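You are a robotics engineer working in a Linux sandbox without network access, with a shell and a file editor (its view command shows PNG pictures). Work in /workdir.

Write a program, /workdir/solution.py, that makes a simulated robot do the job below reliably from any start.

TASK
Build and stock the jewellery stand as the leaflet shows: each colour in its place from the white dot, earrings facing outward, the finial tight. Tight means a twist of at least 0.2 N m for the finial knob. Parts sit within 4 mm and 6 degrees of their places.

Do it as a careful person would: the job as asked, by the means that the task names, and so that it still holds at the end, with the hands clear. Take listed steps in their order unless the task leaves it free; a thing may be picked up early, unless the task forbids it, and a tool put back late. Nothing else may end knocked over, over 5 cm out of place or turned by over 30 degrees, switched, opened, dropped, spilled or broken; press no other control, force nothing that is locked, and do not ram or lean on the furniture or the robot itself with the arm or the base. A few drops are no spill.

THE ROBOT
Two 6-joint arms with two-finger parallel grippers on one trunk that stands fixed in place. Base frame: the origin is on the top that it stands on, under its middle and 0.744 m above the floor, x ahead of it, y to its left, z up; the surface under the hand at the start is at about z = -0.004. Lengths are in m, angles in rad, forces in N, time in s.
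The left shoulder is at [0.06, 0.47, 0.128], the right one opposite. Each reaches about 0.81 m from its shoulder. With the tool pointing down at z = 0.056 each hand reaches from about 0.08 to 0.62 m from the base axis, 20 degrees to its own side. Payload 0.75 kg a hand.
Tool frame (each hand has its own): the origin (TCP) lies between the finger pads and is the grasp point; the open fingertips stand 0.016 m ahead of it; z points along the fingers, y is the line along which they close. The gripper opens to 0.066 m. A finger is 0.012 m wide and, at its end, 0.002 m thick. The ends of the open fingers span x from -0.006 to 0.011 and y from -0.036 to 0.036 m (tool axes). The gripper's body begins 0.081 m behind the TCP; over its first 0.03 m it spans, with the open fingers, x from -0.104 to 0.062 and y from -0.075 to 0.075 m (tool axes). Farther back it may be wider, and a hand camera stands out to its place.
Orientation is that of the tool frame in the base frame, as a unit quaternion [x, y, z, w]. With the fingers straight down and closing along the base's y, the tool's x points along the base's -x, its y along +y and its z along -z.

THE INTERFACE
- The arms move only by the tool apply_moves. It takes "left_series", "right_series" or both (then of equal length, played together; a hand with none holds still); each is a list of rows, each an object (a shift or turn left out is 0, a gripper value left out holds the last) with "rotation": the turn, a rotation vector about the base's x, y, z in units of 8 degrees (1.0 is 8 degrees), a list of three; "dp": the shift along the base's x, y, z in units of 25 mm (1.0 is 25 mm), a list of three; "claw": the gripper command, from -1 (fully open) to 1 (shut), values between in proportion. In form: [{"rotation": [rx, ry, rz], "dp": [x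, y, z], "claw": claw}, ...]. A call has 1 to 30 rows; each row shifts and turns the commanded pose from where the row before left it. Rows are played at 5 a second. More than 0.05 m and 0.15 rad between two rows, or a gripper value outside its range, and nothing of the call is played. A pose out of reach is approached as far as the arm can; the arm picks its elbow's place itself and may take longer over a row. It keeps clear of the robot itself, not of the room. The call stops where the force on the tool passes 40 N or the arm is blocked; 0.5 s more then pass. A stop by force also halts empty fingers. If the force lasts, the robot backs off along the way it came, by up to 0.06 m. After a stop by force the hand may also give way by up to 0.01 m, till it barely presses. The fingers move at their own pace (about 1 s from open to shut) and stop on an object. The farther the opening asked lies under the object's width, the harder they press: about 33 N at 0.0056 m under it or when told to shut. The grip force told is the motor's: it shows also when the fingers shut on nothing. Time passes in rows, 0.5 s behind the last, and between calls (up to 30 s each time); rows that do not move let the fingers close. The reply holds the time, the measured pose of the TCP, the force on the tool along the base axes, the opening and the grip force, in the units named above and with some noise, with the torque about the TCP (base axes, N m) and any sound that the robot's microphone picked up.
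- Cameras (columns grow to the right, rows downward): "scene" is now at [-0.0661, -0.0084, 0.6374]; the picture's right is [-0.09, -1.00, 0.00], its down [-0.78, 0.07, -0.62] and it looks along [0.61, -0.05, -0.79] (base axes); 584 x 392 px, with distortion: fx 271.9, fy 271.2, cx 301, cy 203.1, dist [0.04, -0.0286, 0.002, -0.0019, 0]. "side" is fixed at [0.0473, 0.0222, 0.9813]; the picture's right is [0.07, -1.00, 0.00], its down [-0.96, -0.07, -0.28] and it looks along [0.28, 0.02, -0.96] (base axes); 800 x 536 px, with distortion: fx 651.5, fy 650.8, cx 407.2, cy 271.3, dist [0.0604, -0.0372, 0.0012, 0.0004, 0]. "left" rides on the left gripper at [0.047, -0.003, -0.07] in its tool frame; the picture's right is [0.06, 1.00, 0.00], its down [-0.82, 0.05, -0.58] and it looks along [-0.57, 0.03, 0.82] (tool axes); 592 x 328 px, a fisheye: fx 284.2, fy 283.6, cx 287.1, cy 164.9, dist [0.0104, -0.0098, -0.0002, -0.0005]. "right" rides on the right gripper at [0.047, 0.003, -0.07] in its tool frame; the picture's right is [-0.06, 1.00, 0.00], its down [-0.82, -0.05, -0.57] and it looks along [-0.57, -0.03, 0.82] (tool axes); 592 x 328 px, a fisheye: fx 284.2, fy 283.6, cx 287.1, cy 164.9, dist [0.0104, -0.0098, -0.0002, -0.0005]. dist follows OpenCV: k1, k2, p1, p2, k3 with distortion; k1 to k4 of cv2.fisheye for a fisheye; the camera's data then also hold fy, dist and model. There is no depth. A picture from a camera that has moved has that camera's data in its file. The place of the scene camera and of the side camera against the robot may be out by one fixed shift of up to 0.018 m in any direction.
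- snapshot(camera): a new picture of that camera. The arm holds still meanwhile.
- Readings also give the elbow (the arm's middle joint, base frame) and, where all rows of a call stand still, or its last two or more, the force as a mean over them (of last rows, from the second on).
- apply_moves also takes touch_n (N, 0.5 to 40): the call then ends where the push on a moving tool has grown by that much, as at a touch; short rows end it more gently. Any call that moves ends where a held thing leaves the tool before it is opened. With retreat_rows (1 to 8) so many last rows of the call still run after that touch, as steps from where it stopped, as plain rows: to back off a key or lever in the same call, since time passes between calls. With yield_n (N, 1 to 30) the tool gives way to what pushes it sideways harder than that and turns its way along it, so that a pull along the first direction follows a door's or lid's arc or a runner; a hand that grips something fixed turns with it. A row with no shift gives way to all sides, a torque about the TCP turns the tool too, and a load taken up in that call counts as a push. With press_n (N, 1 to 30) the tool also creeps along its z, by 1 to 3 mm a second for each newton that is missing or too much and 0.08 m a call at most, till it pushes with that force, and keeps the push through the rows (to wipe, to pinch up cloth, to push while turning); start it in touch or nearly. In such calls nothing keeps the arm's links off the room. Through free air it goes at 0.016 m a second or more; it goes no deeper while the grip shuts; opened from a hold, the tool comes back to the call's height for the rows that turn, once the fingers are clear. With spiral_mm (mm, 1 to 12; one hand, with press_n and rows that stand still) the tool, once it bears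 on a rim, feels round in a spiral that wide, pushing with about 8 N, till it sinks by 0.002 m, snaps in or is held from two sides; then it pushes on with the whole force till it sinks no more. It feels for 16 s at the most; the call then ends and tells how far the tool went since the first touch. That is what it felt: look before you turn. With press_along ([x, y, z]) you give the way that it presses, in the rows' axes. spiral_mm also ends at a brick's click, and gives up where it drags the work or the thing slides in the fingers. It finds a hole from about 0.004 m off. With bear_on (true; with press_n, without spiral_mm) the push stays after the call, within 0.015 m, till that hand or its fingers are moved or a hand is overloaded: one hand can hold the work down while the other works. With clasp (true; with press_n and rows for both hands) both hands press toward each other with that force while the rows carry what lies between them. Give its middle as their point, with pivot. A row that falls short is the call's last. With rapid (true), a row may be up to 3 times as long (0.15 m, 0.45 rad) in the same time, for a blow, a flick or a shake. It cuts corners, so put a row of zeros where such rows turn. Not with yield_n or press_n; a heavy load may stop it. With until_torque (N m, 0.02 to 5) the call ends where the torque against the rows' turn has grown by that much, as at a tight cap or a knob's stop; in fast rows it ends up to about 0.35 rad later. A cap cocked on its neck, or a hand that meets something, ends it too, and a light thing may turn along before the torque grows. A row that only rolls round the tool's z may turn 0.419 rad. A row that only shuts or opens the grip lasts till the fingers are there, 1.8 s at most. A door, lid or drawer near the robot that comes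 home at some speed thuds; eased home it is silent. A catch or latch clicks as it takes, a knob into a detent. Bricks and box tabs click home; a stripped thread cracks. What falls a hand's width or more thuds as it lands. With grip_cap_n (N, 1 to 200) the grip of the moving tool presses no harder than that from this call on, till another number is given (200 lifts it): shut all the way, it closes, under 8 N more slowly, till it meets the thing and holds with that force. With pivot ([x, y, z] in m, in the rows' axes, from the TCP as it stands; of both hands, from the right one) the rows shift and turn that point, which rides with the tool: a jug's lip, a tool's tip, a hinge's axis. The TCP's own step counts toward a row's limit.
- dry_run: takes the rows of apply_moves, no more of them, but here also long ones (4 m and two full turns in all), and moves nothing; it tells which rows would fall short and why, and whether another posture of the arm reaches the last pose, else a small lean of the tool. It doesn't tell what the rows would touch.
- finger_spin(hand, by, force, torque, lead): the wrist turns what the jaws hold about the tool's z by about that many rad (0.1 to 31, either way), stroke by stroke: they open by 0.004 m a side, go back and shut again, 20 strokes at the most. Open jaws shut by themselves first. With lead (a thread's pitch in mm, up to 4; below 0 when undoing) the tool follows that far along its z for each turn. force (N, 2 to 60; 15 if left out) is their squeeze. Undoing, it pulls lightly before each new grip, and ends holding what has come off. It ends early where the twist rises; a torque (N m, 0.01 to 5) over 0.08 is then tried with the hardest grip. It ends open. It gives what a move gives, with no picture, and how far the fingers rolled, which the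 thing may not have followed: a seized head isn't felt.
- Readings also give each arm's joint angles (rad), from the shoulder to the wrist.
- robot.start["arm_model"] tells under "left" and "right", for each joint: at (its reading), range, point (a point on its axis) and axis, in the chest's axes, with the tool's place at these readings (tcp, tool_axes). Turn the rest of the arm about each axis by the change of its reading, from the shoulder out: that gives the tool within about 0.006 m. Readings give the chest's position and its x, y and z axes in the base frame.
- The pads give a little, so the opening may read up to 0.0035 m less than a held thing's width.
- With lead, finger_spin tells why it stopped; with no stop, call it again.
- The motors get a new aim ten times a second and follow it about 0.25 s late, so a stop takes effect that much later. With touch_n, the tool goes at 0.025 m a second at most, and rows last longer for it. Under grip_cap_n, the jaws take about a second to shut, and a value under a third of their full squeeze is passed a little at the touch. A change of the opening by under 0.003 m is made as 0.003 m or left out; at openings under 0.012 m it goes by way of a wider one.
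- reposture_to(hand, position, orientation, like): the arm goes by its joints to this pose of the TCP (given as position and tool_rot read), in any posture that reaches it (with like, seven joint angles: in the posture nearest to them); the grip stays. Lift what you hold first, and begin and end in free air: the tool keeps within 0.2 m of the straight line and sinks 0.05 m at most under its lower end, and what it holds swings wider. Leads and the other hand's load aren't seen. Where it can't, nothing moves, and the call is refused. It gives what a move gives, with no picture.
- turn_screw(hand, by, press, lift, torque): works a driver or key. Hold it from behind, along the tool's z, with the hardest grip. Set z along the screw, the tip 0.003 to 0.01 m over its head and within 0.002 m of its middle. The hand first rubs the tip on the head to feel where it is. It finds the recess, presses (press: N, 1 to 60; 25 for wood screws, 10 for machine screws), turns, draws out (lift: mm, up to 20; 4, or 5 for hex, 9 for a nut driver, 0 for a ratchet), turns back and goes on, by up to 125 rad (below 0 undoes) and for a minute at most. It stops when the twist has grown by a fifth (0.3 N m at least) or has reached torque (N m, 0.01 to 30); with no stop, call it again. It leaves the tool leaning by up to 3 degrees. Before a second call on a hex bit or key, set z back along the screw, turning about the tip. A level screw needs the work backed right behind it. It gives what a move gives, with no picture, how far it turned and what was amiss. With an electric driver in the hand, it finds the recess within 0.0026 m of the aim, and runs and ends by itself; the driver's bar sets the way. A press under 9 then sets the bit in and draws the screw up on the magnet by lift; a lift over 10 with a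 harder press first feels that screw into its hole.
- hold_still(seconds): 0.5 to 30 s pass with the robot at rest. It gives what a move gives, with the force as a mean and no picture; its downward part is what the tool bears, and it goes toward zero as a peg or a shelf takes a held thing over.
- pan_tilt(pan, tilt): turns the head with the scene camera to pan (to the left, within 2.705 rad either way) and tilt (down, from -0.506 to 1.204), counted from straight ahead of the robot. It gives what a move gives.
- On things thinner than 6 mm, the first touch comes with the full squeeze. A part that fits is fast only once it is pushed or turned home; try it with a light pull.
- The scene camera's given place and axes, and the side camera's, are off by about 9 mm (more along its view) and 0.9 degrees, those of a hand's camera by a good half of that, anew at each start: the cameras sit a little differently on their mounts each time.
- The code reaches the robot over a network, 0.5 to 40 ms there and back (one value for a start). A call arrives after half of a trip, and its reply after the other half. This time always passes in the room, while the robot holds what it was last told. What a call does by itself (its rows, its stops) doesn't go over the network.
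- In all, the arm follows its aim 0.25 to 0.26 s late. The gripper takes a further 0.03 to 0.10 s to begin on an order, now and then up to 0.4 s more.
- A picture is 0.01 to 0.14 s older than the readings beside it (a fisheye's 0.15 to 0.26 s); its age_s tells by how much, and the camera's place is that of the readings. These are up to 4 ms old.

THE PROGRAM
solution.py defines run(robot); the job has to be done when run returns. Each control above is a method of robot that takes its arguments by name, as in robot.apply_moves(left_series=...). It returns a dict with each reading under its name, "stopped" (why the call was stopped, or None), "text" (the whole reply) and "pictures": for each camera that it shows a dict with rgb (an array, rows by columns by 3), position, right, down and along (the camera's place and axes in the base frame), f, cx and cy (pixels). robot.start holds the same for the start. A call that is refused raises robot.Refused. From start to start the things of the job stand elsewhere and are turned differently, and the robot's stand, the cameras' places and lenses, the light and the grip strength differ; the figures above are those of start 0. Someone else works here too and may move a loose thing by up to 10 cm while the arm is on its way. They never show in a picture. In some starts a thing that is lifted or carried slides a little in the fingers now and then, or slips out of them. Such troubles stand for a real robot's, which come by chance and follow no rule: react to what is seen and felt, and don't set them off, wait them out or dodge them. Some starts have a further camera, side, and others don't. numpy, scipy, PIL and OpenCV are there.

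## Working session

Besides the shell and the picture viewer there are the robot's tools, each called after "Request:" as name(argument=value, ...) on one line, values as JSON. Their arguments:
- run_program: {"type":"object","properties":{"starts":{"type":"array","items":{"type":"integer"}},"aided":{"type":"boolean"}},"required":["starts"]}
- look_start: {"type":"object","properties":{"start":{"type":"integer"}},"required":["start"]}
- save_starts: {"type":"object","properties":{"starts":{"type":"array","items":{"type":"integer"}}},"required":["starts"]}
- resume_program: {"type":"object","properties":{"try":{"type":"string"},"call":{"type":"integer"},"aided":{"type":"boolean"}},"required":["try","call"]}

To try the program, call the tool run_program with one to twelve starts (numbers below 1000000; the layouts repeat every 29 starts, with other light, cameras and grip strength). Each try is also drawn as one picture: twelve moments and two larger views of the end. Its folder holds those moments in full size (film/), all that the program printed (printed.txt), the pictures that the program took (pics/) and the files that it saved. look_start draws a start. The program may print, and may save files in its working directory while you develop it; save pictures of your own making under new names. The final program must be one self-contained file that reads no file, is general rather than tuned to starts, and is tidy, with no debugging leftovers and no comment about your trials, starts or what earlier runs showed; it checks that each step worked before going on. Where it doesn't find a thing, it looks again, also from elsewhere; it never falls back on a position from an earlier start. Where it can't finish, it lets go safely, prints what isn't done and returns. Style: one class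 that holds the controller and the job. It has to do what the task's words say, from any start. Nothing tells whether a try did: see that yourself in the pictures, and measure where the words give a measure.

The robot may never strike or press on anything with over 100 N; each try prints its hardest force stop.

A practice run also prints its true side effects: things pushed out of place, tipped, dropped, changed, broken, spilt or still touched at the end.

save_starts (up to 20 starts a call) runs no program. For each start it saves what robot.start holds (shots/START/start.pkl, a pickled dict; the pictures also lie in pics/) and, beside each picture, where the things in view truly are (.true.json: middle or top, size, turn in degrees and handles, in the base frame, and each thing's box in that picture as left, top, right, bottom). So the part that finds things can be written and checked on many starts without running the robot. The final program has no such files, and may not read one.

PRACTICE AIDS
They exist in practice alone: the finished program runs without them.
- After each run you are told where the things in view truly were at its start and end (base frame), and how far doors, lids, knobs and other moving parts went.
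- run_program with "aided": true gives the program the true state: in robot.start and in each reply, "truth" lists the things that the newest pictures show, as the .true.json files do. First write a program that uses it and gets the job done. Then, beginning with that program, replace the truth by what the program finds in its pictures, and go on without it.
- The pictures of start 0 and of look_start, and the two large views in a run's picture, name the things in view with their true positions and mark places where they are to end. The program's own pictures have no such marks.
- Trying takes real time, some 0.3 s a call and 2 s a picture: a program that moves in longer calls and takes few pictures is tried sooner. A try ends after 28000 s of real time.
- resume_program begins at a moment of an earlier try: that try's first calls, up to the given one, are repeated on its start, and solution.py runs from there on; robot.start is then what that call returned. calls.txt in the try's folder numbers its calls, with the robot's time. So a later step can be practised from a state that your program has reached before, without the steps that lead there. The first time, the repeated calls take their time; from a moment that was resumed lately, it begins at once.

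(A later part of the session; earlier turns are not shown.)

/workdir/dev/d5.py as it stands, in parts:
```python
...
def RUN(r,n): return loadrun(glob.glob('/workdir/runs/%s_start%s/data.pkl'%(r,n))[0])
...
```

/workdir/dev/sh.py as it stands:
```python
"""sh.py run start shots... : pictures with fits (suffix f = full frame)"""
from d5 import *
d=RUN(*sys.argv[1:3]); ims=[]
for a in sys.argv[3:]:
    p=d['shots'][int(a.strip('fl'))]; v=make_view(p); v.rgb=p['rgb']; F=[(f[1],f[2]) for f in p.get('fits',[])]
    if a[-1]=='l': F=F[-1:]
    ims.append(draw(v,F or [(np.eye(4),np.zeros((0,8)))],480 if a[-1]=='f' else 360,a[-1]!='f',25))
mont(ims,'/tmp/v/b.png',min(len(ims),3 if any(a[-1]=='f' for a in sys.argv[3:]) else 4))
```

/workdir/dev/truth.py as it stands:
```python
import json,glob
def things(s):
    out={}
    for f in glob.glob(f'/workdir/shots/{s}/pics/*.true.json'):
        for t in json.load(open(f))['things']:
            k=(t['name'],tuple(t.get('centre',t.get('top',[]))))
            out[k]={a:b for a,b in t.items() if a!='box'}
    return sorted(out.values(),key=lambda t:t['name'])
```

View /tmp/v/b.png

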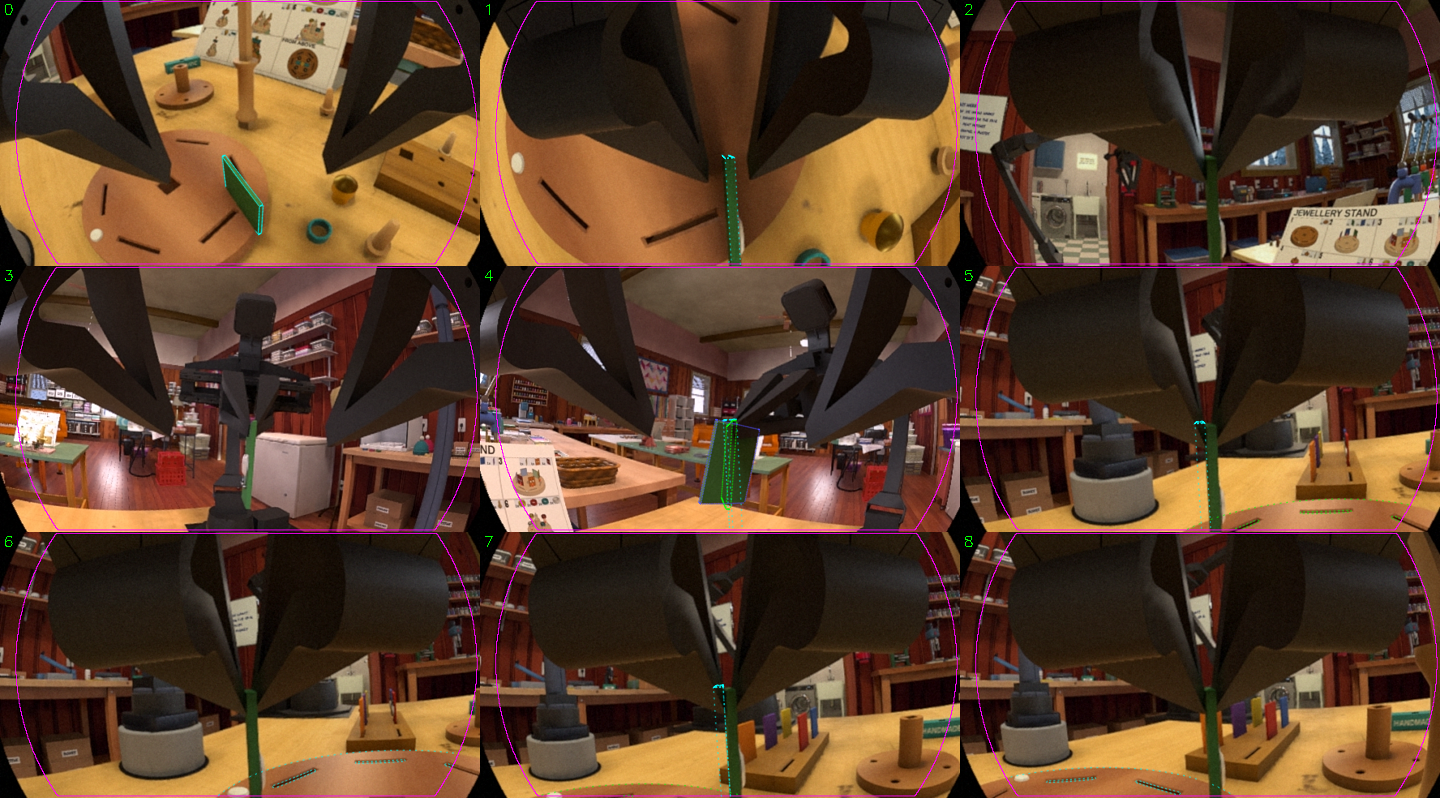

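```bash
cd /workdir/dev && cat rec.py d5.py | head -70; cat > tr.py <<'E'
"""tr.py run start: when did truth things move while not held"""
from d5 import *
d=RUN(*sys.argv[1:3]); last={}
for k,p in enumerate(d['shots']):
    for j,x in enumerate(p.get('truth') or []):
        pass
print(d['shots'][60].keys()); print(d['shots'][60]['truth'][0])
E
python tr.py 029 62
```

```text
from util import *
import time,traceback
class Rec:
    """records readings and pictures"""
    def __init__(s,r): s.r=r; s.start=r.start; s.Refused=r.Refused; s.last=s.slim(r.start); s.shots=[]; s.log=[]; s.calls=[]; s.tag=''; s.truth=r.start.get('truth')
    def slim(s,d): return {k:v for k,v in d.items() if k not in('pictures','truth')}
    def where(s): return '/'.join(f.name for f in traceback.extract_stack() if f.filename.endswith('core.py'))
    def snapshot(s,camera):
        r=s.r.snapshot(camera=camera); p=dict(r['pictures'][camera],cam=camera,tag=s.where(),read=s.last,truth=r.get('truth'),call=len(s.calls)); s.truth=r.get('truth')
        p.pop('rgb'); s.shots.append(p); s.calls.append(('snapshot',camera,len(s.shots)-1,p['tag'])); return r
    def __getattr__(s,n):
        def f(**k):
            r=getattr(s.r,n)(**k); s.last=s.slim(r); s.calls.append((n,k,s.last,s.where())); return r
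        return f
    def save(s,**k): pickle.dump(dict(start=s.slim(s.start),shots=s.shots,log=s.log,calls=s.calls,**k),open('data.pkl','wb'))
from util import *
from truth import things
import glob,time,sys
class Lazy(dict):
    def __missing__(s,k):
        if k!='rgb': raise KeyError(k)
        return cv2.imread(s['file'])[...,::-1].copy()
def RUN(r,n): return loadrun(glob.glob('/workdir/runs/%s_start%s/data.pkl'%(r,n))[0])
def loadrun(f):
    d=pickle.load(open(f,'rb'))
    F=sorted(glob.glob(f.replace('data.pkl','pics/*.png')),key=lambda x:int(x.split('/')[-1].split('_')[0]))[-len(d['shots']):]
    d['shots']=[Lazy(p,file=x) for p,x in zip(d['shots'],F)]
    return d
class B(StandBuilder):
    def note(s,v,f): print('%s %d %d;'%(f.kind[:2],f.share*100,f.so*100),end=' '); return super().note(v,f)
if __name__=='__main__':
  ims=[]
  for f in sorted(glob.glob('/workdir/runs/01[12]*/data.pkl')):
    n=int(f.split('start')[1].split('/')[0]); d=loadrun(f); b=B(Replay(d)); t0=time.time()
    v=replay_view(b,d['shots'][0]); S=b.discover(v,LARGE); print(n,'%.1f'%(time.time()-t0))
    ims.append(draw(v,[(b.as_seen(v,t),visible(t.form,b.as_seen(v,t))) for t in S],400,False))
  mont(ims,'/tmp/v/b.png',4)
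dict_keys(['position', 'right', 'down', 'along', 'f', 'cx', 'cy', 'fy', 'dist', 'model', 'age_s', 'cam', 'tag', 'read', 'truth', 'call', 'fits', 'file'])
{'name': 'jewellery stand base', 'centre': [0.231, -0.053, 0.012], 'size': [0.193, 0.193, 0.026], 'yaw': -87.0, 'tilt': 0, 'foot_top_z': [-0.001, 0.025]}
```

```bash
cd /workdir/runs && grep -v "settle\|  sink\|above\|  feel" 029_start63/log.txt | sed -n '7,52p' | cut -c1-130; grep "PICK\|TROUBLE\|FALLEN\|HANDOVER\|DROP\|INSERT" 029_start63/log.txt | tail -22
```

```text
84 t212   fingers 2.9 23.1
86 t216 DROP card green 0.32 [0.26 0.27 0.08]
87 t217 FORGET card green [0.28 0.25 0.09]
87 t217 TROUBLE green card it slipped from the fingers
87 t217 STATE green card
87 t217 RUMMAGE green card [0.28 0.25 0.02]
93 t231   tumble 0.72 [0.31 0.35 0.  ] tilt 88 #38
99 t261   tumble 0.85 [0.31 0.34 0.  ] tilt 91 #41
99 t261 FALLEN green card [0.31 0.34 0.  ] tilt 91
99 t261   see card 0.92 len326 sur0.5  [ 0.2  0.1  0.3 -0.3 -0.3  0.4] #41
99 t261   see card 0.87 len195 sur0.9  [ 0.2 -0.4  0.1  0.2 -0.1 -0.4] #41
99 t261   see card 0.78 len310 sur1.4  [-0.  -0.2  0.1 -0.8 -0.1  0.1] #41
101 t268   see card 0.82 len323 sur1.1  [ 0.1 -0.1  0.  -0.4 -0.1  0.1] #42
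101 t268 PICK card green left tilt -80 w40 h50
103 t272   see card 0.91/0.91 len459 sur1.6  [ 0.  -0.4  0.1  0.1 -0.1 -0. ] #43
105 t274   see card 0.93/0.93 len449 sur1.3  [ 0.1 -0.3  0.  -0.  -0.   0.1] #44
107 t276   see card 0.92 len437 sur1.6  [ 0.1 -0.2  0.  -0.   0.   0. ] #45
108 t277   pick  [0.6 0.  1.6] F [-1.  2. 10.] o47.5 
109 t278   pick  [0.2 0.3 2. ] F [-1.  3. 12.] o47.5 
110 t284   fingers 46.5 2.1
111 t285   fingers 57.6 0.2
112 t287 TROUBLE green card the fingers missed it
112 t287 STATE green card
114 t290   see card 0.84 len305 sur1.0  [ 0.2 -0.1  0.  -0.2  0.   0.1] #46
114 t290 PICK card green left tilt -80 w40 h50
116 t293   see card 0.95/0.95 len462 sur0.7  [ 0.  -0.1  0.2  0.  -0.   0. ] #47
118 t295   see card 0.95/0.95 len404 sur0.5  [ 0.1 -0.1 -0.1 -0.  -0.   0. ] #48
121 t298   see card 0.95 len430 sur0.7  [ 0.1 -0.  -0.1  0.  -0.   0. ] #49
122 t299   pick  [0.4 0.2 1. ] F [ 0. -0.  6.] o47.7 
123 t301   pick  [0.3 0.2 1.9] F [ 1.  1. 13.] o47.3 
124 t306   fingers 46.5 1.8
125 t307   fingers 57.6 0.1
126 t309 TROUBLE green card the fingers missed it
126 t309 STATE green card
128 t312   see card 0.88 len307 sur1.5  [-0.2  0.2 -0.4 -0.1  0.   0.1] #50
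128 t312 PICK card green left tilt -80 w40 h50
130 t315   see card 0.95/0.95 len461 sur1.1  [-0.4  0.   0.   0.   0.   0. ] #51
132 t317   see card 0.96/0.96 len410 sur0.4  [ 0.1 -0.  -0.1 -0.  -0.  -0. ] #52
134 t319   see card 0.92 len431 sur1.7  [ 0.2 -0.1  0.   0.  -0.  -0. ] #53
135 t320   pick  [0.4 0.3 1.4] F [ 1.  2. 12.] o47.7 
136 t322   pick  [0.2 0.3 2. ] F [ 1.  3. 18.] o47.7 
137 t327   fingers 47.5 2.1
138 t328   fingers 58.1 0.1
139 t330 TROUBLE green card the fingers missed it
139 t330 STATE green card
141 t333   see card 0.87 len309 sur0.7  [-0.1  0.1 -0.1 -0.1  0.   0. ] #54
236 t552 INSERT 0.015
255 t576 PICK card yellow left tilt -0 w3 h56
267 t601 INSERT 0.015
287 t627 PICK card orange left tilt -0 w3 h56
297 t644 DROP card orange 0.71 [0.27 0.15 0.11]
298 t646 TROUBLE orange card it slipped from the fingers
333 t783 FALLEN orange card [ 0.44  0.   -0.  ] tilt 88
335 t790 TROUBLE orange card neither hand can bring it there
337 t792 TROUBLE orange card neither hand can bring it there
339 t795 TROUBLE orange card neither hand can bring it there
341 t798 TROUBLE orange card neither hand can bring it there
343 t800 TROUBLE orange card neither hand can bring it there
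346 t810 PICK card red left tilt -0 w3 h56
357 t825 DROP card red 0.70 [0.28 0.2  0.09]
358 t826 TROUBLE red card it slipped from the fingers
372 t881 FALLEN red card [0.28 0.2  0.03] tilt 90
374 t887 PICK card red left tilt -90 w40 h50
385 t901 HANDOVER
395 t929 PICK card red right tilt -10 w3 h56
410 t962 INSERT 0.015
431 t988 PICK card red left tilt -0 w3 h56
441 t1010 INSERT 0.015
```

```bash
cd /workdir/dev && sed -n '/^298 /,/^336 /p' ../runs/029_start63/log.txt | cut -c1-120 | head -24;  grep -v "settle\|  sink\|above\|  feel" ../runs/029_start66/log.txt | cut -c1-120 | sed -n '1,14p'; grep -v "  sink\|above\|  feel" ../runs/029_start66/log.txt | cut -c1-120 | sed -n '/DROP card yellow/,+32p'
```

```text
298 t646 FORGET card orange [0.28 0.11 0.1 ]
298 t646 TROUBLE orange card it slipped from the fingers
298 t646 STATE orange card
298 t646 RUMMAGE orange card [0.28 0.11 0.02]
305 t664   tumble 0.28 [0.17 0.17 0.01] tilt 90 #100
314 t708   tumble 0.29 [0.16 0.17 0.02] tilt 90 #103
318 t722 RUMMAGE orange card [0.29 0.   0.01]
325 t742   tumble 0.27 [0.42 0.06 0.02] tilt 93 #107
333 t783   tumble 0.33 [ 0.44  0.   -0.  ] tilt 88 #110
333 t783 FALLEN orange card [ 0.44  0.   -0.  ] tilt 88
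333 t783   see card 0.40 len341 sur0.6 BAD [0. 0. 0. 0. 0. 0.] #110
333 t783   see card 0.34 len279 sur0.4 BAD [0. 0. 0. 0. 0. 0.] #110
333 t783   see card 0.37 len282 sur0.5 BAD [0. 0. 0. 0. 0. 0.] #110
335 t790   see card 0.35 len325 sur0.3  [ 0.1  0.1  0.1 -0.  -0.2 -0.2] #111
335 t790 TROUBLE orange card neither hand can bring it there
335 t790 STATE orange card
337 t792   see card 0.36 len325 sur0.5  [-0.   0.1  0.   0.1 -0.1 -0.3] #112
337 t792 TROUBLE orange card neither hand can bring it there
337 t792 STATE orange card
339 t795   see card 0.36 len327 sur0.7  [-0.1  0.   0.   0.1 -0.1 -0.2] #113
339 t795 TROUBLE orange card neither hand can bring it there
339 t795 STATE orange card
341 t798   see card 0.38 len325 sur0.1  [-0. -0.  0.  0. -0. -0.] #114
341 t798 TROUBLE orange card neither hand can bring it there
86 t241 STATE green card
88 t244   see card 0.40 len186 sur1.3 BAD [0. 0. 0. 0. 0. 0.] #36
90 t246   see rack 0.85/0.86 len598 sur0.9  [ 0.2 -0.1 -0.  -0.  -0.   0. ] #37
92 t249   see card 0.38 len188 sur1.0 BAD [0. 0. 0. 0. 0. 0.] #38
94 t251   see card 0.44 len176 sur1.0 BAD [0. 0. 0. 0. 0. 0.] #39
94 t251 FORGET card green [0.23 0.33 0.03]
94 t251 TROUBLE green card it cannot be found
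94 t251 STATE green card
94 t251 RUMMAGE green card [0.23 0.33 0.02]
100 t263   tumble 0.46 [0.23 0.33 0.08] tilt 177 #42
106 t293   tumble 0.48 [0.23 0.33 0.  ] tilt 3 #45
106 t293 FALLEN green card [0.23 0.33 0.  ] tilt 3
106 t293   see card 0.86 len164 sur0.8  [-0.6  0.8  0.3  0.1 -0.5 -0.2] #45
106 t293   see card 0.77 len175 sur2.3  [ 1.  -1.2  0.3 -0.8 -0.  -0.2] #45
216 t544 DROP card yellow 0.36 [0.33 0.36 0.15]
217 t546 FORGET card yellow [0.33 0.33 0.15]
217 t546 TROUBLE yellow card it slipped from the fingers
217 t546 STATE yellow card
217 t546 RUMMAGE yellow card [0.33 0.33 0.02]
223 t560   tumble 0.72 [0.34 0.34 0.01] tilt 90 #80
229 t590   tumble 0.85 [0.34 0.34 0.01] tilt 92 #83
229 t590 FALLEN yellow card [0.34 0.34 0.01] tilt 92
229 t590   see card 0.95 len312 sur1.0  [ 0.3  0.3 -0.6 -1.   0.   0. ] #83
229 t590   see card 0.80 len324 sur1.9  [-0.4 -0.8 -0.1 -0.4  0.1  0. ] #83
229 t590   see card 0.78 len318 sur0.9  [-0.2  0.2  0.1  0.3  0.  -0. ] #83
231 t599   see card 0.71 len304 sur1.3  [-0.2 -0.2 -0.2 -0.4 -0.   0.1] #84
231 t599 PICK card yellow left tilt -80 w40 h50
233 t602   see card 0.97/0.97 len365 sur0.6  [-0.1 -0.1  0.   0.1  0.1  0. ] #85
234 t604   settle  [-0.2  0.3 -0.6] F [1. 0. 2.] o48.1 
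235 t604   see card 0.97/0.97 len392 sur0.8  [-0.   0.1 -0.2 -0.  -0.   0.1] #86
236 t606   settle  [-0.3  0.   0.1] F [ 0. -1.  2.] o48.1 
237 t606   see card 0.95 len421 sur0.9  [-0.1 -0.1  0.  -0.  -0.   0.2] #87
238 t608   pick  [-0.7  0.1 -0.2] F [ 1. -1.  2.] o48.1 
239 t609   pick  [ 0.2 -0.4  1.5] F [-1. -1. 14.] o47.3 
240 t614   fingers 42.1 1.6
242 t617   see card 0.21/0.56 len326 sur0.9 MOVED [ 0.8 21.  -4.2 11.7 -1.2 -0.3] #88
242 t617 HANDOVER
244 t621   see card 0.29/0.53 len324 sur0.9 MOVED [-1.9  6.4 -9.1  5.2  1.6  0.4] #89
250 t632   see card 0.48/0.60 len360 sur2.0 MOVED [ 1.4 -3.4  0.6 -2.   0.8 -0.2] #92
250 t632   ear -0.86
250 t632   ear -1.00
250 t632   see card 0.21/0.33 len357 sur2.2 BAD [0. 0. 0. 0. 0. 0.] #92
250 t632   see card 0.25/0.46 len384 sur3.2 BAD [0. 0. 0. 0. 0. 0.] #92
252 t642 PICK card yellow right tilt -60 w3 h56
255 t649   see card 0.23/0.20 len254 sur3.8 BAD [0. 0. 0. 0. 0. 0.] #93
257 t656 TROUBLE yellow card it is not where it was seen
257 t656 STATE yellow card
```

```bash
cd /workdir/dev && python sh.py 029 66 36f 38f 39f 87f 88f 89f 92f 93f 94f; cp /tmp/v/b.png /tmp/v/a.png; python sh.py 029 63 98f 99f 100f 105f 106f 107f 110f 111f; sed -n '/^257 /,+14p' ../runs/029_start66/log.txt | cut -c1-120; python - <<'E'
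from d5 import *
d=RUN('029',63)
print([x for x in d['shots'][111]['truth'] if 'card' in x['name']])
E
```

```text
257 t656 TROUBLE yellow card it is not where it was seen
257 t656 STATE yellow card
260 t668   see base 0.81/0.81 len1067 sur0.3  [ 0.1 -0.2  0.1 -0.  -0.  -0. ] #94
260 t668 HANDOVER
264 t680   see card 0.59/0.57 len439 sur0.7  [-0.1  1.1 -0.7  0.6  0.2  0.1] #95
270 t692   see card 0.20/0.58 len431 sur0.3 MOVED [ 1.5 -1.  -2.3  0.5 -0.3 -0.1] #98
270 t692   ear -0.87
270 t692   ear -1.00
270 t692   see card 0.42/0.50 len408 sur2.6 BAD [0. 0. 0. 0. 0. 0.] #98
270 t692   see card 0.23/0.37 len349 sur2.2 BAD [0. 0. 0. 0. 0. 0.] #98
272 t702 PICK card yellow right tilt -60 w3 h56
275 t709   see card 0.24/0.14 len280 sur2.9 BAD [0. 0. 0. 0. 0. 0.] #99
276 t710   above  [ 0.3 -0.4  1.4] F [3. 4. 5.] o15.4 
277 t715 TROUBLE yellow card it is not where it was seen
277 t715 STATE yellow card
[{'name': 'drop earring card', 'centre': [0.248, 0.378, 0.032], 'size': [0.04, 0.005, 0.06], 'yaw': -114.0, 'tilt': 1, 'foot_top_z': [0.002, 0.062]}, {'name': 'drop earring card', 'centre': [0.244, 0.119, 0.023], 'size': [0.04, 0.005, 0.06], 'yaw': -38.0, 'tilt': 90, 'foot_top_z': [0.021, 0.026]}, {'name': 'drop earring card', 'centre': [0.351, 0.093, 0.037], 'size': [0.04, 0.005, 0.06], 'yaw': 67.0, 'tilt': 2, 'foot_top_z': [0.007, 0.067]}, {'name': 'drop earring card', 'centre': [0.281, 0.324, 0.0], 'size': [0.04, 0.005, 0.06], 'yaw': 142.0, 'tilt': 90, 'foot_top_z': [-0.003, 0.002]}]
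```

View /tmp/v/a.png

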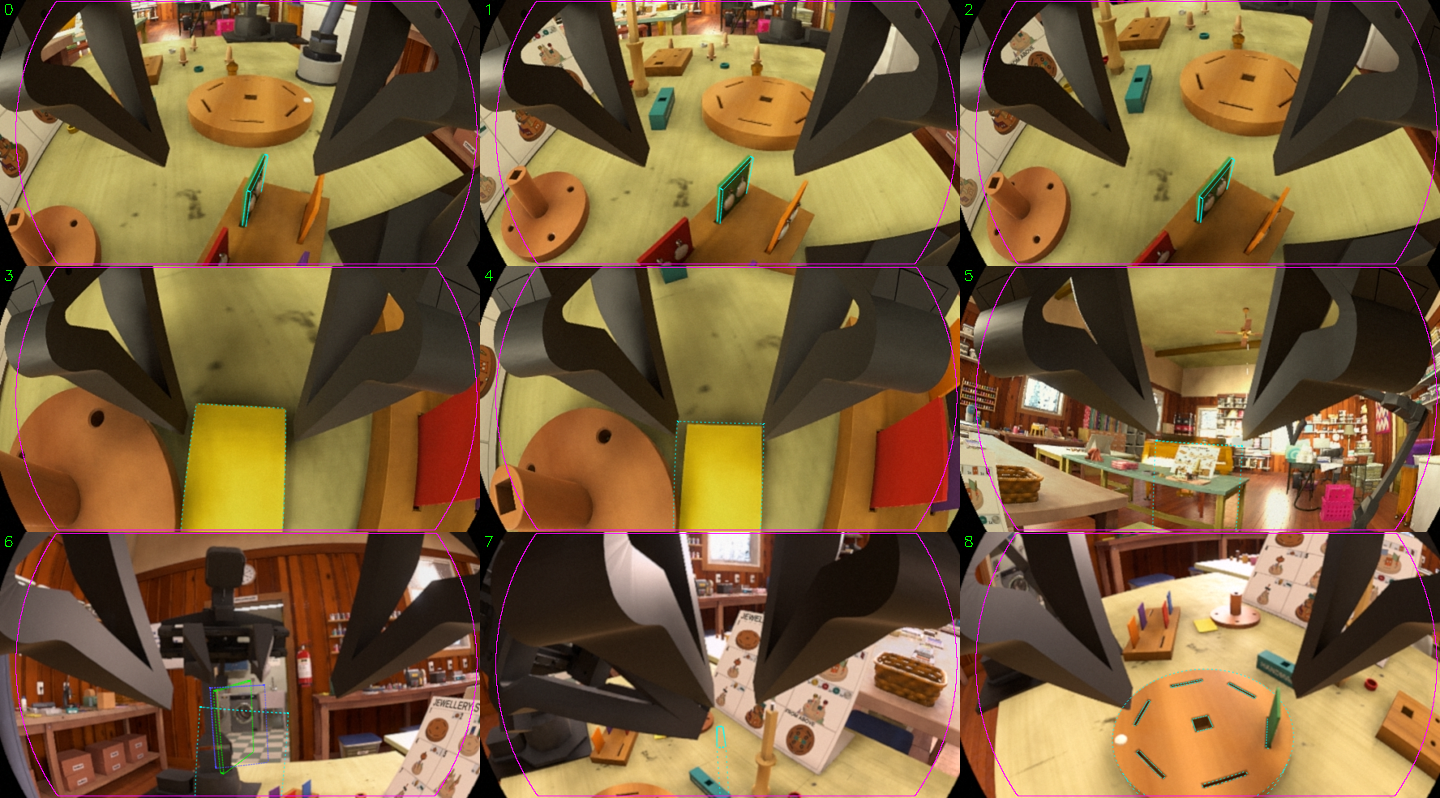

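View /tmp/v/b.png

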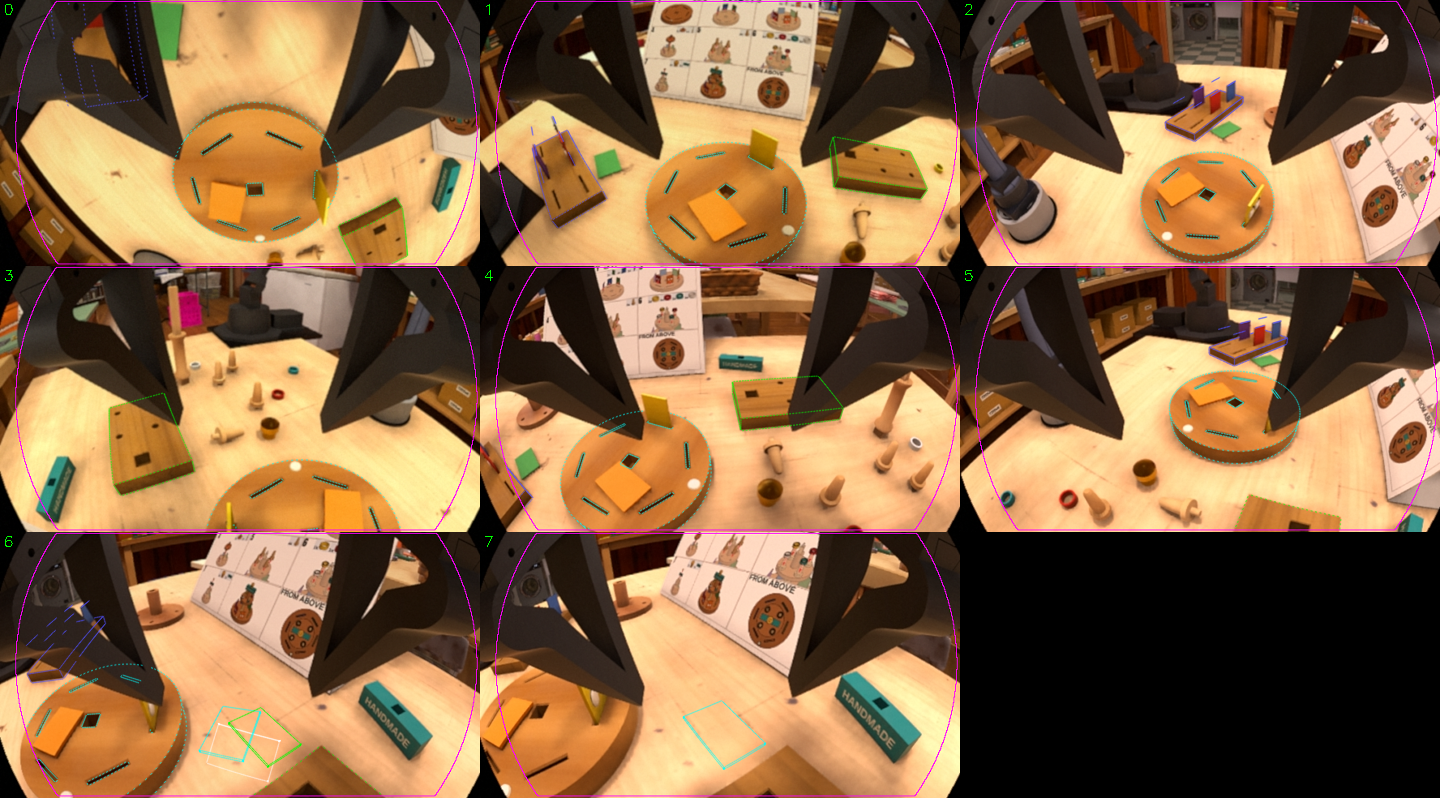

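```bash
cd /workdir/dev && cat m1.py m2.py fr.py util.py | cut -c1-260; grep -v "settle\|  sink\|above\|  feel" ../runs/029_start64/log.txt | cut -c1-120 | sed -n '7,32p';  grep "PICK\|TROUBLE\|FALLEN\|HANDOVER\|DROP\|INSERT\|tumble" ../runs/029_start64/log.txt | tail -32
```

```text
"""drop data"""
import os; os.environ['OPENBLAS_NUM_THREADS']='1'
from fr import *
def drops(run='024',starts=(60,61,65,70)):
    for n in starts:
        d=RUN(run,n)
        for l in d['log']:
            if 'STATE dropped' in l:
                c=int(l.split()[0]); yield n,c,l.split('dropped ')[1]
def case(n,c,run='024'):
    b,d=load_state(run,n,c); S=[p for p in d['shots'] if p['call']>=c][:4]
    return b,[replay_view(b,p) for p in S],S
if __name__=='__main__':
    ims=[]
    for n,c,name in drops():
        if ('card' in name)!=(sys.argv[1]=='card'): continue
        b,V,S=case(n,c); print(n,c,name,b.at)
        for v in V[:1]:
            u=project(v,carry(inverse(b.eye(v)),[b.at*[1,1,0]]))[0].astype(int); im=np.pad(v.rgb,((200,200),(200,200),(0,0)))[u[1]+80:u[1]+320,u[0]+60:u[0]+340]
            ims.append(np.ascontiguousarray(im[::-1,::-1]))
    mont(ims,'/tmp/v/b.png',5)
from m1 import *
cv2.setNumThreads(1)
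ims=[]; out=[]
for n,c,name in drops(starts=[int(a) for a in sys.argv[2:]]):
    b,V,S=case(n,c); k=name.split()[-1]; t0=time.time()
    if n in(60,61) and k=='tier': continue
    if not ims or n!=last: found=[]
    last=n
    for kk,M in found: b.new_thing(kk,b.table,b.pose(b.table)@b.sized(M),[0]*6)
    V=[b.strange(v) for v in V[:3]]
    places=np.mgrid[-.15:.151:.01,-.15:.151:.01,.015:.06:.01].reshape(3,-1).T+b.at*[1,1,0]/b.scale
    M,s=tumble(V,SHAPES[k],places,b.rng); found.append((k,M)); mid=carry(b.pose(b.table)@b.sized(M),[UP*SHAPES[k].height/2*b.scale])[0]
    T=sorted([t for t in S[3]['truth'] if kind(t)==k],key=lambda t:norm(t['centre']-mid))
    print(n,c,k,'%.2f'%s,'tilt %.0f'%(lean(M)/DEG),(T[0]['tilt'],((mid-T[0]['centre'])*1e3).round()) if T else '','%.0fs'%(time.time()-t0),flush=True)
    ims.append(draw(V[0],[(V[0].table@M,visible(SHAPES[k],V[0].table@M))],200))
mont(ims,'/tmp/v/%s.png'%sys.argv[1],7)
"""forced replay of survey views on a saved state"""
from d5 import *
def load_state(run,n,call=None,cls=StandBuilder):
    d=RUN(run,n); F=sorted(glob.glob('/workdir/runs/%s_start%s/state_*.pkl'%(run,n)),key=lambda f:int(f.split('_')[-1][:-4]))
    f=F[0] if call is None else [x for x in F if int(x.split('_')[-1][:-4])<=call][-1]
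    b=cls(Replay(d)); b.__dict__.update(pickle.load(open(f,'rb'))); return b,d
if __name__=='__main__':
  for n in sys.argv[2:]:
    b,d=load_state(sys.argv[1],n) if glob.glob('/workdir/runs/%s_start%s/state_*'%(sys.argv[1],n)) else (None,None)
    old=[(t.kind,b.middle(t)) for t in b.loose(SMALL)]; b.things=[t for t in b.things if t.kind not in SMALL]; b.hints=[]; k=0
    for p in d['shots']:
        if 'survey' in p['tag']: b.discover(replay_view(b,p),SMALL); k+=1
    print(n,k,'views',len(b.loose(SMALL)),'things; hints',[(h.kind,int(1e3*min(norm((m-h.place*b.scale)[:2]) for _,m in old))) for h in b.hints])
import pickle,core
from core import *
from lib0 import mont,plot,load
np.set_printoptions(precision=2,suppress=True,linewidth=200)
def tpose(t):
    return frame([t['centre'][0],t['centre'][1],t['foot_top_z'][0]])@turn(2,t['yaw']*DEG)
def kind(t): return t['name'].split()[-1]
def rel(b,v,t):
    M=inverse(b.eye(v))@b.pose(t); M[:3,3]/=b.scale; return M
def draw(v,items,size=400,crop=True,pad=14):
    U=[];N=[]
    for M,E in items:
        p,n,_=trace(v,M,E[E[:,7]>0]); ok=sample(v.free,p)==255; U.append(p[ok]); N.append(n[ok])
    A=np.vstack(U); H,W=v.free.shape; a=np.array([0,0]); c=np.array([W,H])
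    if crop and len(A): a=np.maximum(A.min(0)-pad,0).astype(int); c=np.minimum(A.max(0)+pad,c).astype(int)
    s=size/max(c-a); im=v.rgb if hasattr(v,'rgb') else v.colour.astype(np.uint8)
    im=im.copy(); im[cv2.morphologyEx(v.free,cv2.MORPH_GRADIENT,np.ones((2,2)))>0]=(255,0,255)
    im=cv2.resize(im[a[1]:c[1],a[0]:c[0]],None,fx=s,fy=s,interpolation=cv2.INTER_CUBIC)
    for P,Nn,col in zip(U,N,[(0,255,255),(0,255,0),(80,80,255),(255,255,255)]*9):
        for u,k in zip((P-a+.5)*s-.5,Nn):
            t=np.array([k[1],-k[0]])*min(1.5,.5*s); cv2.line(im,tuple(((u-t)*16).astype(int)),tuple(((u+t)*16).astype(int)),col,1,cv2.LINE_AA,4)
    return np.ascontiguousarray(im[::-1,::-1] if v.fisheye else im)
class Replay:
    def __init__(s,d): s.start=d['start']
    def snapshot(s,camera): return dict(pictures={camera:s.p})
def replay_view(b,p):
    b.robot.p=p; b.reading=p['read']; arm=[a for a in b.arms if a.name==p['cam']]
    for a in b.arms: b.read(a)
    v=b.snap(*arm); v.rgb=p['rgb']; return v
LINK_MASS = np.array([0, 0.79, 0.32, 0.41, 0.115, 0.6])
LINK_CENTRE = np.array([[0, 0, 0], [0, 0, 208], [0, 0, 105], [0, 0, -48], [0, 0, 45], [-22, 0, -100]]) * MM
GIVE = np.array([0, 0.04, 0.15, 0.5, 0.35, 0]) * DEG
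def weight_torque(shoulder, q):
    F = np.array(links(shoulder, q))
    centres = carry(F, LINK_CENTRE[:, None])[:, 0]
    return np.array([F[j, :3, AXES[j]] @ np.cross(LINK_MASS[j:] @ (centres[j:] - F[j, :3, 3]), -9.81 * UP)
                     for j in range(6)])
AXES=[2,1,1,2,1,2]
131 t355   fingers 2.6 31.3
133 t359 DROP card green 0.70 [ 0.25 -0.01  0.11]
134 t360 FORGET card green [ 0.23 -0.06  0.11]
134 t360 TROUBLE green card it slipped from the fingers
134 t360 STATE green card
134 t360 RUMMAGE green card [ 0.23 -0.06  0.02]
142 t385   tumble 0.87 [ 0.27 -0.04  0.03] tilt 90 #56
151 t430   tumble 0.79 [ 0.27 -0.04  0.03] tilt 88 #59
151 t430 FALLEN green card [ 0.27 -0.04  0.03] tilt 88
151 t430   see card 0.81 len278 sur1.3  [ 0.9  0.4  0.5 -1.   0.   0.6] #59
151 t430   see card 0.58 len297 sur1.0  [-0.7 -0.3 -0.1 -0.2  0.  -0.1] #59
151 t430   see card 0.75 len338 sur2.0  [-0.7 -0.3  0.   0.2 -0.2  0.1] #59
153 t438   see card 0.71 len290 sur0.9  [-0.1  0.1  0.   0.1 -0.  -0.1] #60
153 t438 PICK card green left tilt -90 w40 h40
156 t449   see card 0.90/0.90 len328 sur0.6  [-0.2 -0.3 -0.3 -0.   0.  -0.1] #61
159 t452   see card 0.87/0.87 len428 sur0.8  [ 0.1 -0.2  0.1 -0.   0.  -0.1] #62
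162 t455   see card 0.83 len480 sur1.4  [ 0.1 -0.2 -0.1 -0.1  0.  -0.1] #63
163 t457   pick  [-0.2  0.5 -0.9] F [-2.  7.  1.] o44.9 
164 t458   pick  [ 0. -0.  2.] F [ 1. -2.  6.] o45.2 
165 t459   fingers 37.3 5.6
166 t461 TEXT ['stopped in row 3 (left hand): the held thing left the tool; the commanded pose is now the measured one']
167 t461   see card 0.40/0.58 len382 sur0.9 MOVED [-0.8 -6.2 -0.1 -0.3  0.7  0.1] #64
168 t461   see card 0.59/0.58 len389 sur0.2  [-0.  -0.  -0.  -0.  -0.  -0.1] #65
168 t461 HANDOVER
170 t464   see card 0.54/0.66 len406 sur2.3 MOVED [ 0.2  0.1  0.5  0.1 -0.1 -0.2] #66
176 t475   see card 0.08/0.65 len448 sur0.1 MOVED [-1.   0.9 -4.7 -0.3  0.3 -0.3] #69
918 t1723   tumble 0.49 [0.01 0.05 0.05] tilt 139 #160
926 t1761   tumble 0.35 [ 0.02 -0.01  0.03] tilt 35 #163
926 t1761 FALLEN yellow card [ 0.02 -0.01  0.03] tilt 35
933 t1781 TROUBLE yellow card it cannot be found
940 t1796   tumble 0.40 [ 0.03 -0.02  0.04] tilt 57 #169
948 t1835   tumble 0.38 [0.04 0.03 0.01] tilt 52 #172
948 t1835 FALLEN yellow card [0.04 0.03 0.01] tilt 52
954 t1847 TROUBLE yellow card it cannot be found
962 t1873   tumble 0.35 [ 0.04 -0.02  0.04] tilt 87 #178
970 t1913   tumble 0.39 [0.03 0.02 0.05] tilt 139 #181
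970 t1913 FALLEN yellow card [0.03 0.02 0.05] tilt 139
977 t1933 TROUBLE yellow card it cannot be found
979 t1936 PICK card orange left tilt -0 w3 h56
988 t1948 DROP card orange 0.78 [0.23 0.02 0.12]
989 t1949 TROUBLE orange card it slipped from the fingers
996 t1965   tumble 0.66 [ 0.22 -0.01  0.03] tilt 90 #191
1004 t2006   tumble 0.68 [ 0.16 -0.03  0.03] tilt 91 #194
1004 t2006 FALLEN orange card [ 0.16 -0.03  0.03] tilt 91
1006 t2012 PICK card orange right tilt -90 w40 h10
1020 t2032 HANDOVER
1030 t2058 PICK card orange left tilt -10 w3 h56
1046 t2092 INSERT 0.015
1065 t2116 PICK card red left tilt -0 w3 h56
1076 t2133 DROP card red 0.31 [0.3  0.12 0.12]
1077 t2134 TROUBLE red card it slipped from the fingers
1085 t2155   tumble 0.79 [0.27 0.15 0.02] tilt 89 #216
1093 t2196   tumble 0.72 [0.27 0.15 0.02] tilt 90 #219
1093 t2196 FALLEN red card [0.27 0.15 0.02] tilt 90
1095 t2202 PICK card red left tilt -90 w40 h10
1108 t2226 HANDOVER
1118 t2252 PICK card red right tilt -0 w3 h56
1133 t2287 INSERT 0.015
```

```bash
cd /workdir/dev && python - <<'E'
from d5 import *
for r,n in (('026',60),('027',60),('028',60),('029',63),('029',64),('029',66)):
    d=RUN(r,n); L=d['log']
    for i,l in enumerate(L):
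        if 'PICK' in l and 'w40' in l:
            out=[]
            for m in L[i+1:i+40]:
                if 'pick ' in m: out.append('F'+m.split('F [')[1].split(']')[0].split()[-1])
                if 'fingers' in m and 'TROUBLE' not in m: out.append(' '.join(m.split()[0:1]+m.split()[3:]))
                if out and 'see card' in m: out.append(m.split()[4]+('M' if 'MOVED' in m else '')+m.split()[-1])
                if 'TEXT' in m: out.append('LEFT')
                if 'TROUBLE' in m or 'PICK' in m or 'ear' in m: break
            print(r,n,'w%.1f'%(40*d['scale']),l.split()[-1],' | '.join(out))
E
```

```text
026 60 w38.0 w40 F2. | F5. | F5. | 34 27.9 3.9 | 0.27/0.55M#13 | 0.00/0.00#15
028 60 w38.1 h20 F2. | F5. | 14 38.8 3.1 | 0.93/0.93#4 | 0.58/0.81M#5 | 0.04/0.80M#8
029 63 w39.9 h50 F10. | F12. | 110 46.5 2.1 | 111 57.6 0.2
029 63 w39.9 h50 F6. | F13. | 124 46.5 1.8 | 125 57.6 0.1
029 63 w39.9 h50 F12. | F18. | 137 47.5 2.1 | 138 58.1 0.1
029 63 w39.9 h50 F9. | F14. | 151 46.0 1.9 | 152 57.0 0.1
029 63 w39.9 h50 F12. | F18. | 164 47.5 2.4 | 165 58.7 0.1
029 63 w39.9 h10 F2. | F3. | 208 40.3 2.9 | 0.74/0.82M#76 | 0.77/0.80#77 | 0.79/0.80#80
029 63 w39.9 h50 F3. | F3. | 383 40.1 2.4 | 0.88/0.93#130 | 0.86/0.88#131 | 0.78/0.88M#134
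029 64 w37.5 h40 F1. | F6. | 165 37.3 5.6 | LEFT | 0.40/0.58M#64 | 0.59/0.58#65 | 0.54/0.66M#66 | 0.08/0.65M#69 | 0.36/0.42#69 | 0.45/0.49#69
029 64 w37.5 h10 F2. | F5. | 781 36.6 3.6 | 0.58/0.67M#118 | 0.57/0.72M#119 | 0.64/0.69#122
029 64 w37.5 h10 F2. | F2. | 1018 37.3 2.3 | 0.79/0.80#199 | 0.74/0.81M#200 | 0.56/0.82M#203
029 64 w37.5 h10 F2. | F6. | 1106 37.6 2.2 | 0.82/0.82#224 | 0.81/0.86#225 | 0.80/0.85#228
029 66 w40.0 h50 F8. | F5. | 158 42.9 2.2 | 0.65/0.66#63 | 0.63/0.76M#64 | 0.14/0.77M#67
029 66 w40.0 h50 F2. | F14. | 240 42.1 1.6 | 0.21/0.56M#88 | 0.29/0.53M#89 | 0.48/0.60M#92
```

```bash
cd /workdir/dev && grep -v "settle\|  sink\|above\|  feel\|see base" ../runs/029_start64/log.txt | cut -c1-110 | sed -n '33,48p';  grep "PICK\|TROUBLE\|FALLEN\|HANDOVER\|DROP\|INSERT\|tumble" ../runs/029_start64/log.txt | sed -n '10,44p'; python sh.py 029 64 63f 64f 66f 69f 70f 72f 73f 74f 75f
```

```text
176 t475   see card 0.36/0.42 len330 sur3.4 BAD [0. 0. 0. 0. 0. 0.] #69
176 t475   see card 0.45/0.49 len404 sur3.4 BAD [0. 0. 0. 0. 0. 0.] #69
178 t486 PICK card green right tilt -0 w3 h56
181 t492   see card 0.58/0.61 len402 sur1.3  [ 0.8 -0.8  0.7 -0.3  1.2 -1.7] #70
185 t497   see card 0.36/0.45 len384 sur1.2 MOVED [ 0.2  0.2  0.2  0.1  0.2 -0.1] #71
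189 t501   see card 0.35 len491 sur1.2 BAD [0. 0. 0. 0. 0. 0.] #72
190 t503   fingers 2.6 30.9
191 t504   fingers 65.7 0.2
195 t522 INSERT 0.015
196 t522   see card 0.52/0.59 len212 sur1.2 MOVED [ 11.9   0.2  -1.4   0.5 -10.   -1. ] #73
233 t573   see card 0.59/0.58 len298 sur0.9  [ 0.1  0.1 -0.   0.2 -0.   0.2] #75
268 t620   see card 0.58/0.59 len306 sur1.2  [ 0.2  0.2 -0.   0.  -0.1  0.1] #77
302 t666   see card 0.57/0.58 len317 sur0.7  [-0.1 -0.1 -0.  -0.1  0.1 -0.1] #79
344 t724   see card 0.57/0.63 len310 sur1.1  [-0.1  0.2 -0.   0.1  0.   0.1] #81
378 t772 TROUBLE green card it does not go in
378 t772 STATE green card
195 t522 INSERT 0.015
378 t772 TROUBLE green card it does not go in
383 t794 INSERT 0.015
568 t1047 TROUBLE green card it does not go in
573 t1068 INSERT 0.015
751 t1317 TROUBLE green card it did not stay in its place
759 t1343   tumble 0.81 [ 0.21 -0.09  0.03] tilt 91 #110
767 t1385   tumble 0.70 [ 0.21 -0.08  0.03] tilt 92 #113
767 t1385 FALLEN green card [ 0.21 -0.08  0.03] tilt 92
769 t1392 PICK card green right tilt -90 w40 h10
783 t1411 HANDOVER
793 t1436 PICK card green left tilt -10 w3 h56
806 t1466 INSERT 0.015
823 t1486 PICK card green right tilt -0 w3 h56
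836 t1514 INSERT 0.015
854 t1540 PICK card yellow left tilt -0 w3 h56
866 t1557 DROP card yellow 0.78 [0.21 0.   0.14]
867 t1558 TROUBLE yellow card it slipped from the fingers
874 t1575   tumble 0.40 [-0.01  0.02  0.02] tilt 57 #142
882 t1613   tumble 0.37 [0. 0. 0.] tilt 35 #145
882 t1613 FALLEN yellow card [0. 0. 0.] tilt 35
888 t1626 TROUBLE yellow card it cannot be found
896 t1652   tumble 0.40 [ 0.04 -0.03  0.03] tilt 93 #151
904 t1689   tumble 0.44 [0.03 0.03 0.05] tilt 143 #154
904 t1689 FALLEN yellow card [0.03 0.03 0.05] tilt 143
911 t1709 TROUBLE yellow card it cannot be found
918 t1723   tumble 0.49 [0.01 0.05 0.05] tilt 139 #160
926 t1761   tumble 0.35 [ 0.02 -0.01  0.03] tilt 35 #163
926 t1761 FALLEN yellow card [ 0.02 -0.01  0.03] tilt 35
933 t1781 TROUBLE yellow card it cannot be found
940 t1796   tumble 0.40 [ 0.03 -0.02  0.04] tilt 57 #169
948 t1835   tumble 0.38 [0.04 0.03 0.01] tilt 52 #172
948 t1835 FALLEN yellow card [0.04 0.03 0.01] tilt 52
954 t1847 TROUBLE yellow card it cannot be found
962 t1873   tumble 0.35 [ 0.04 -0.02  0.04] tilt 87 #178
```

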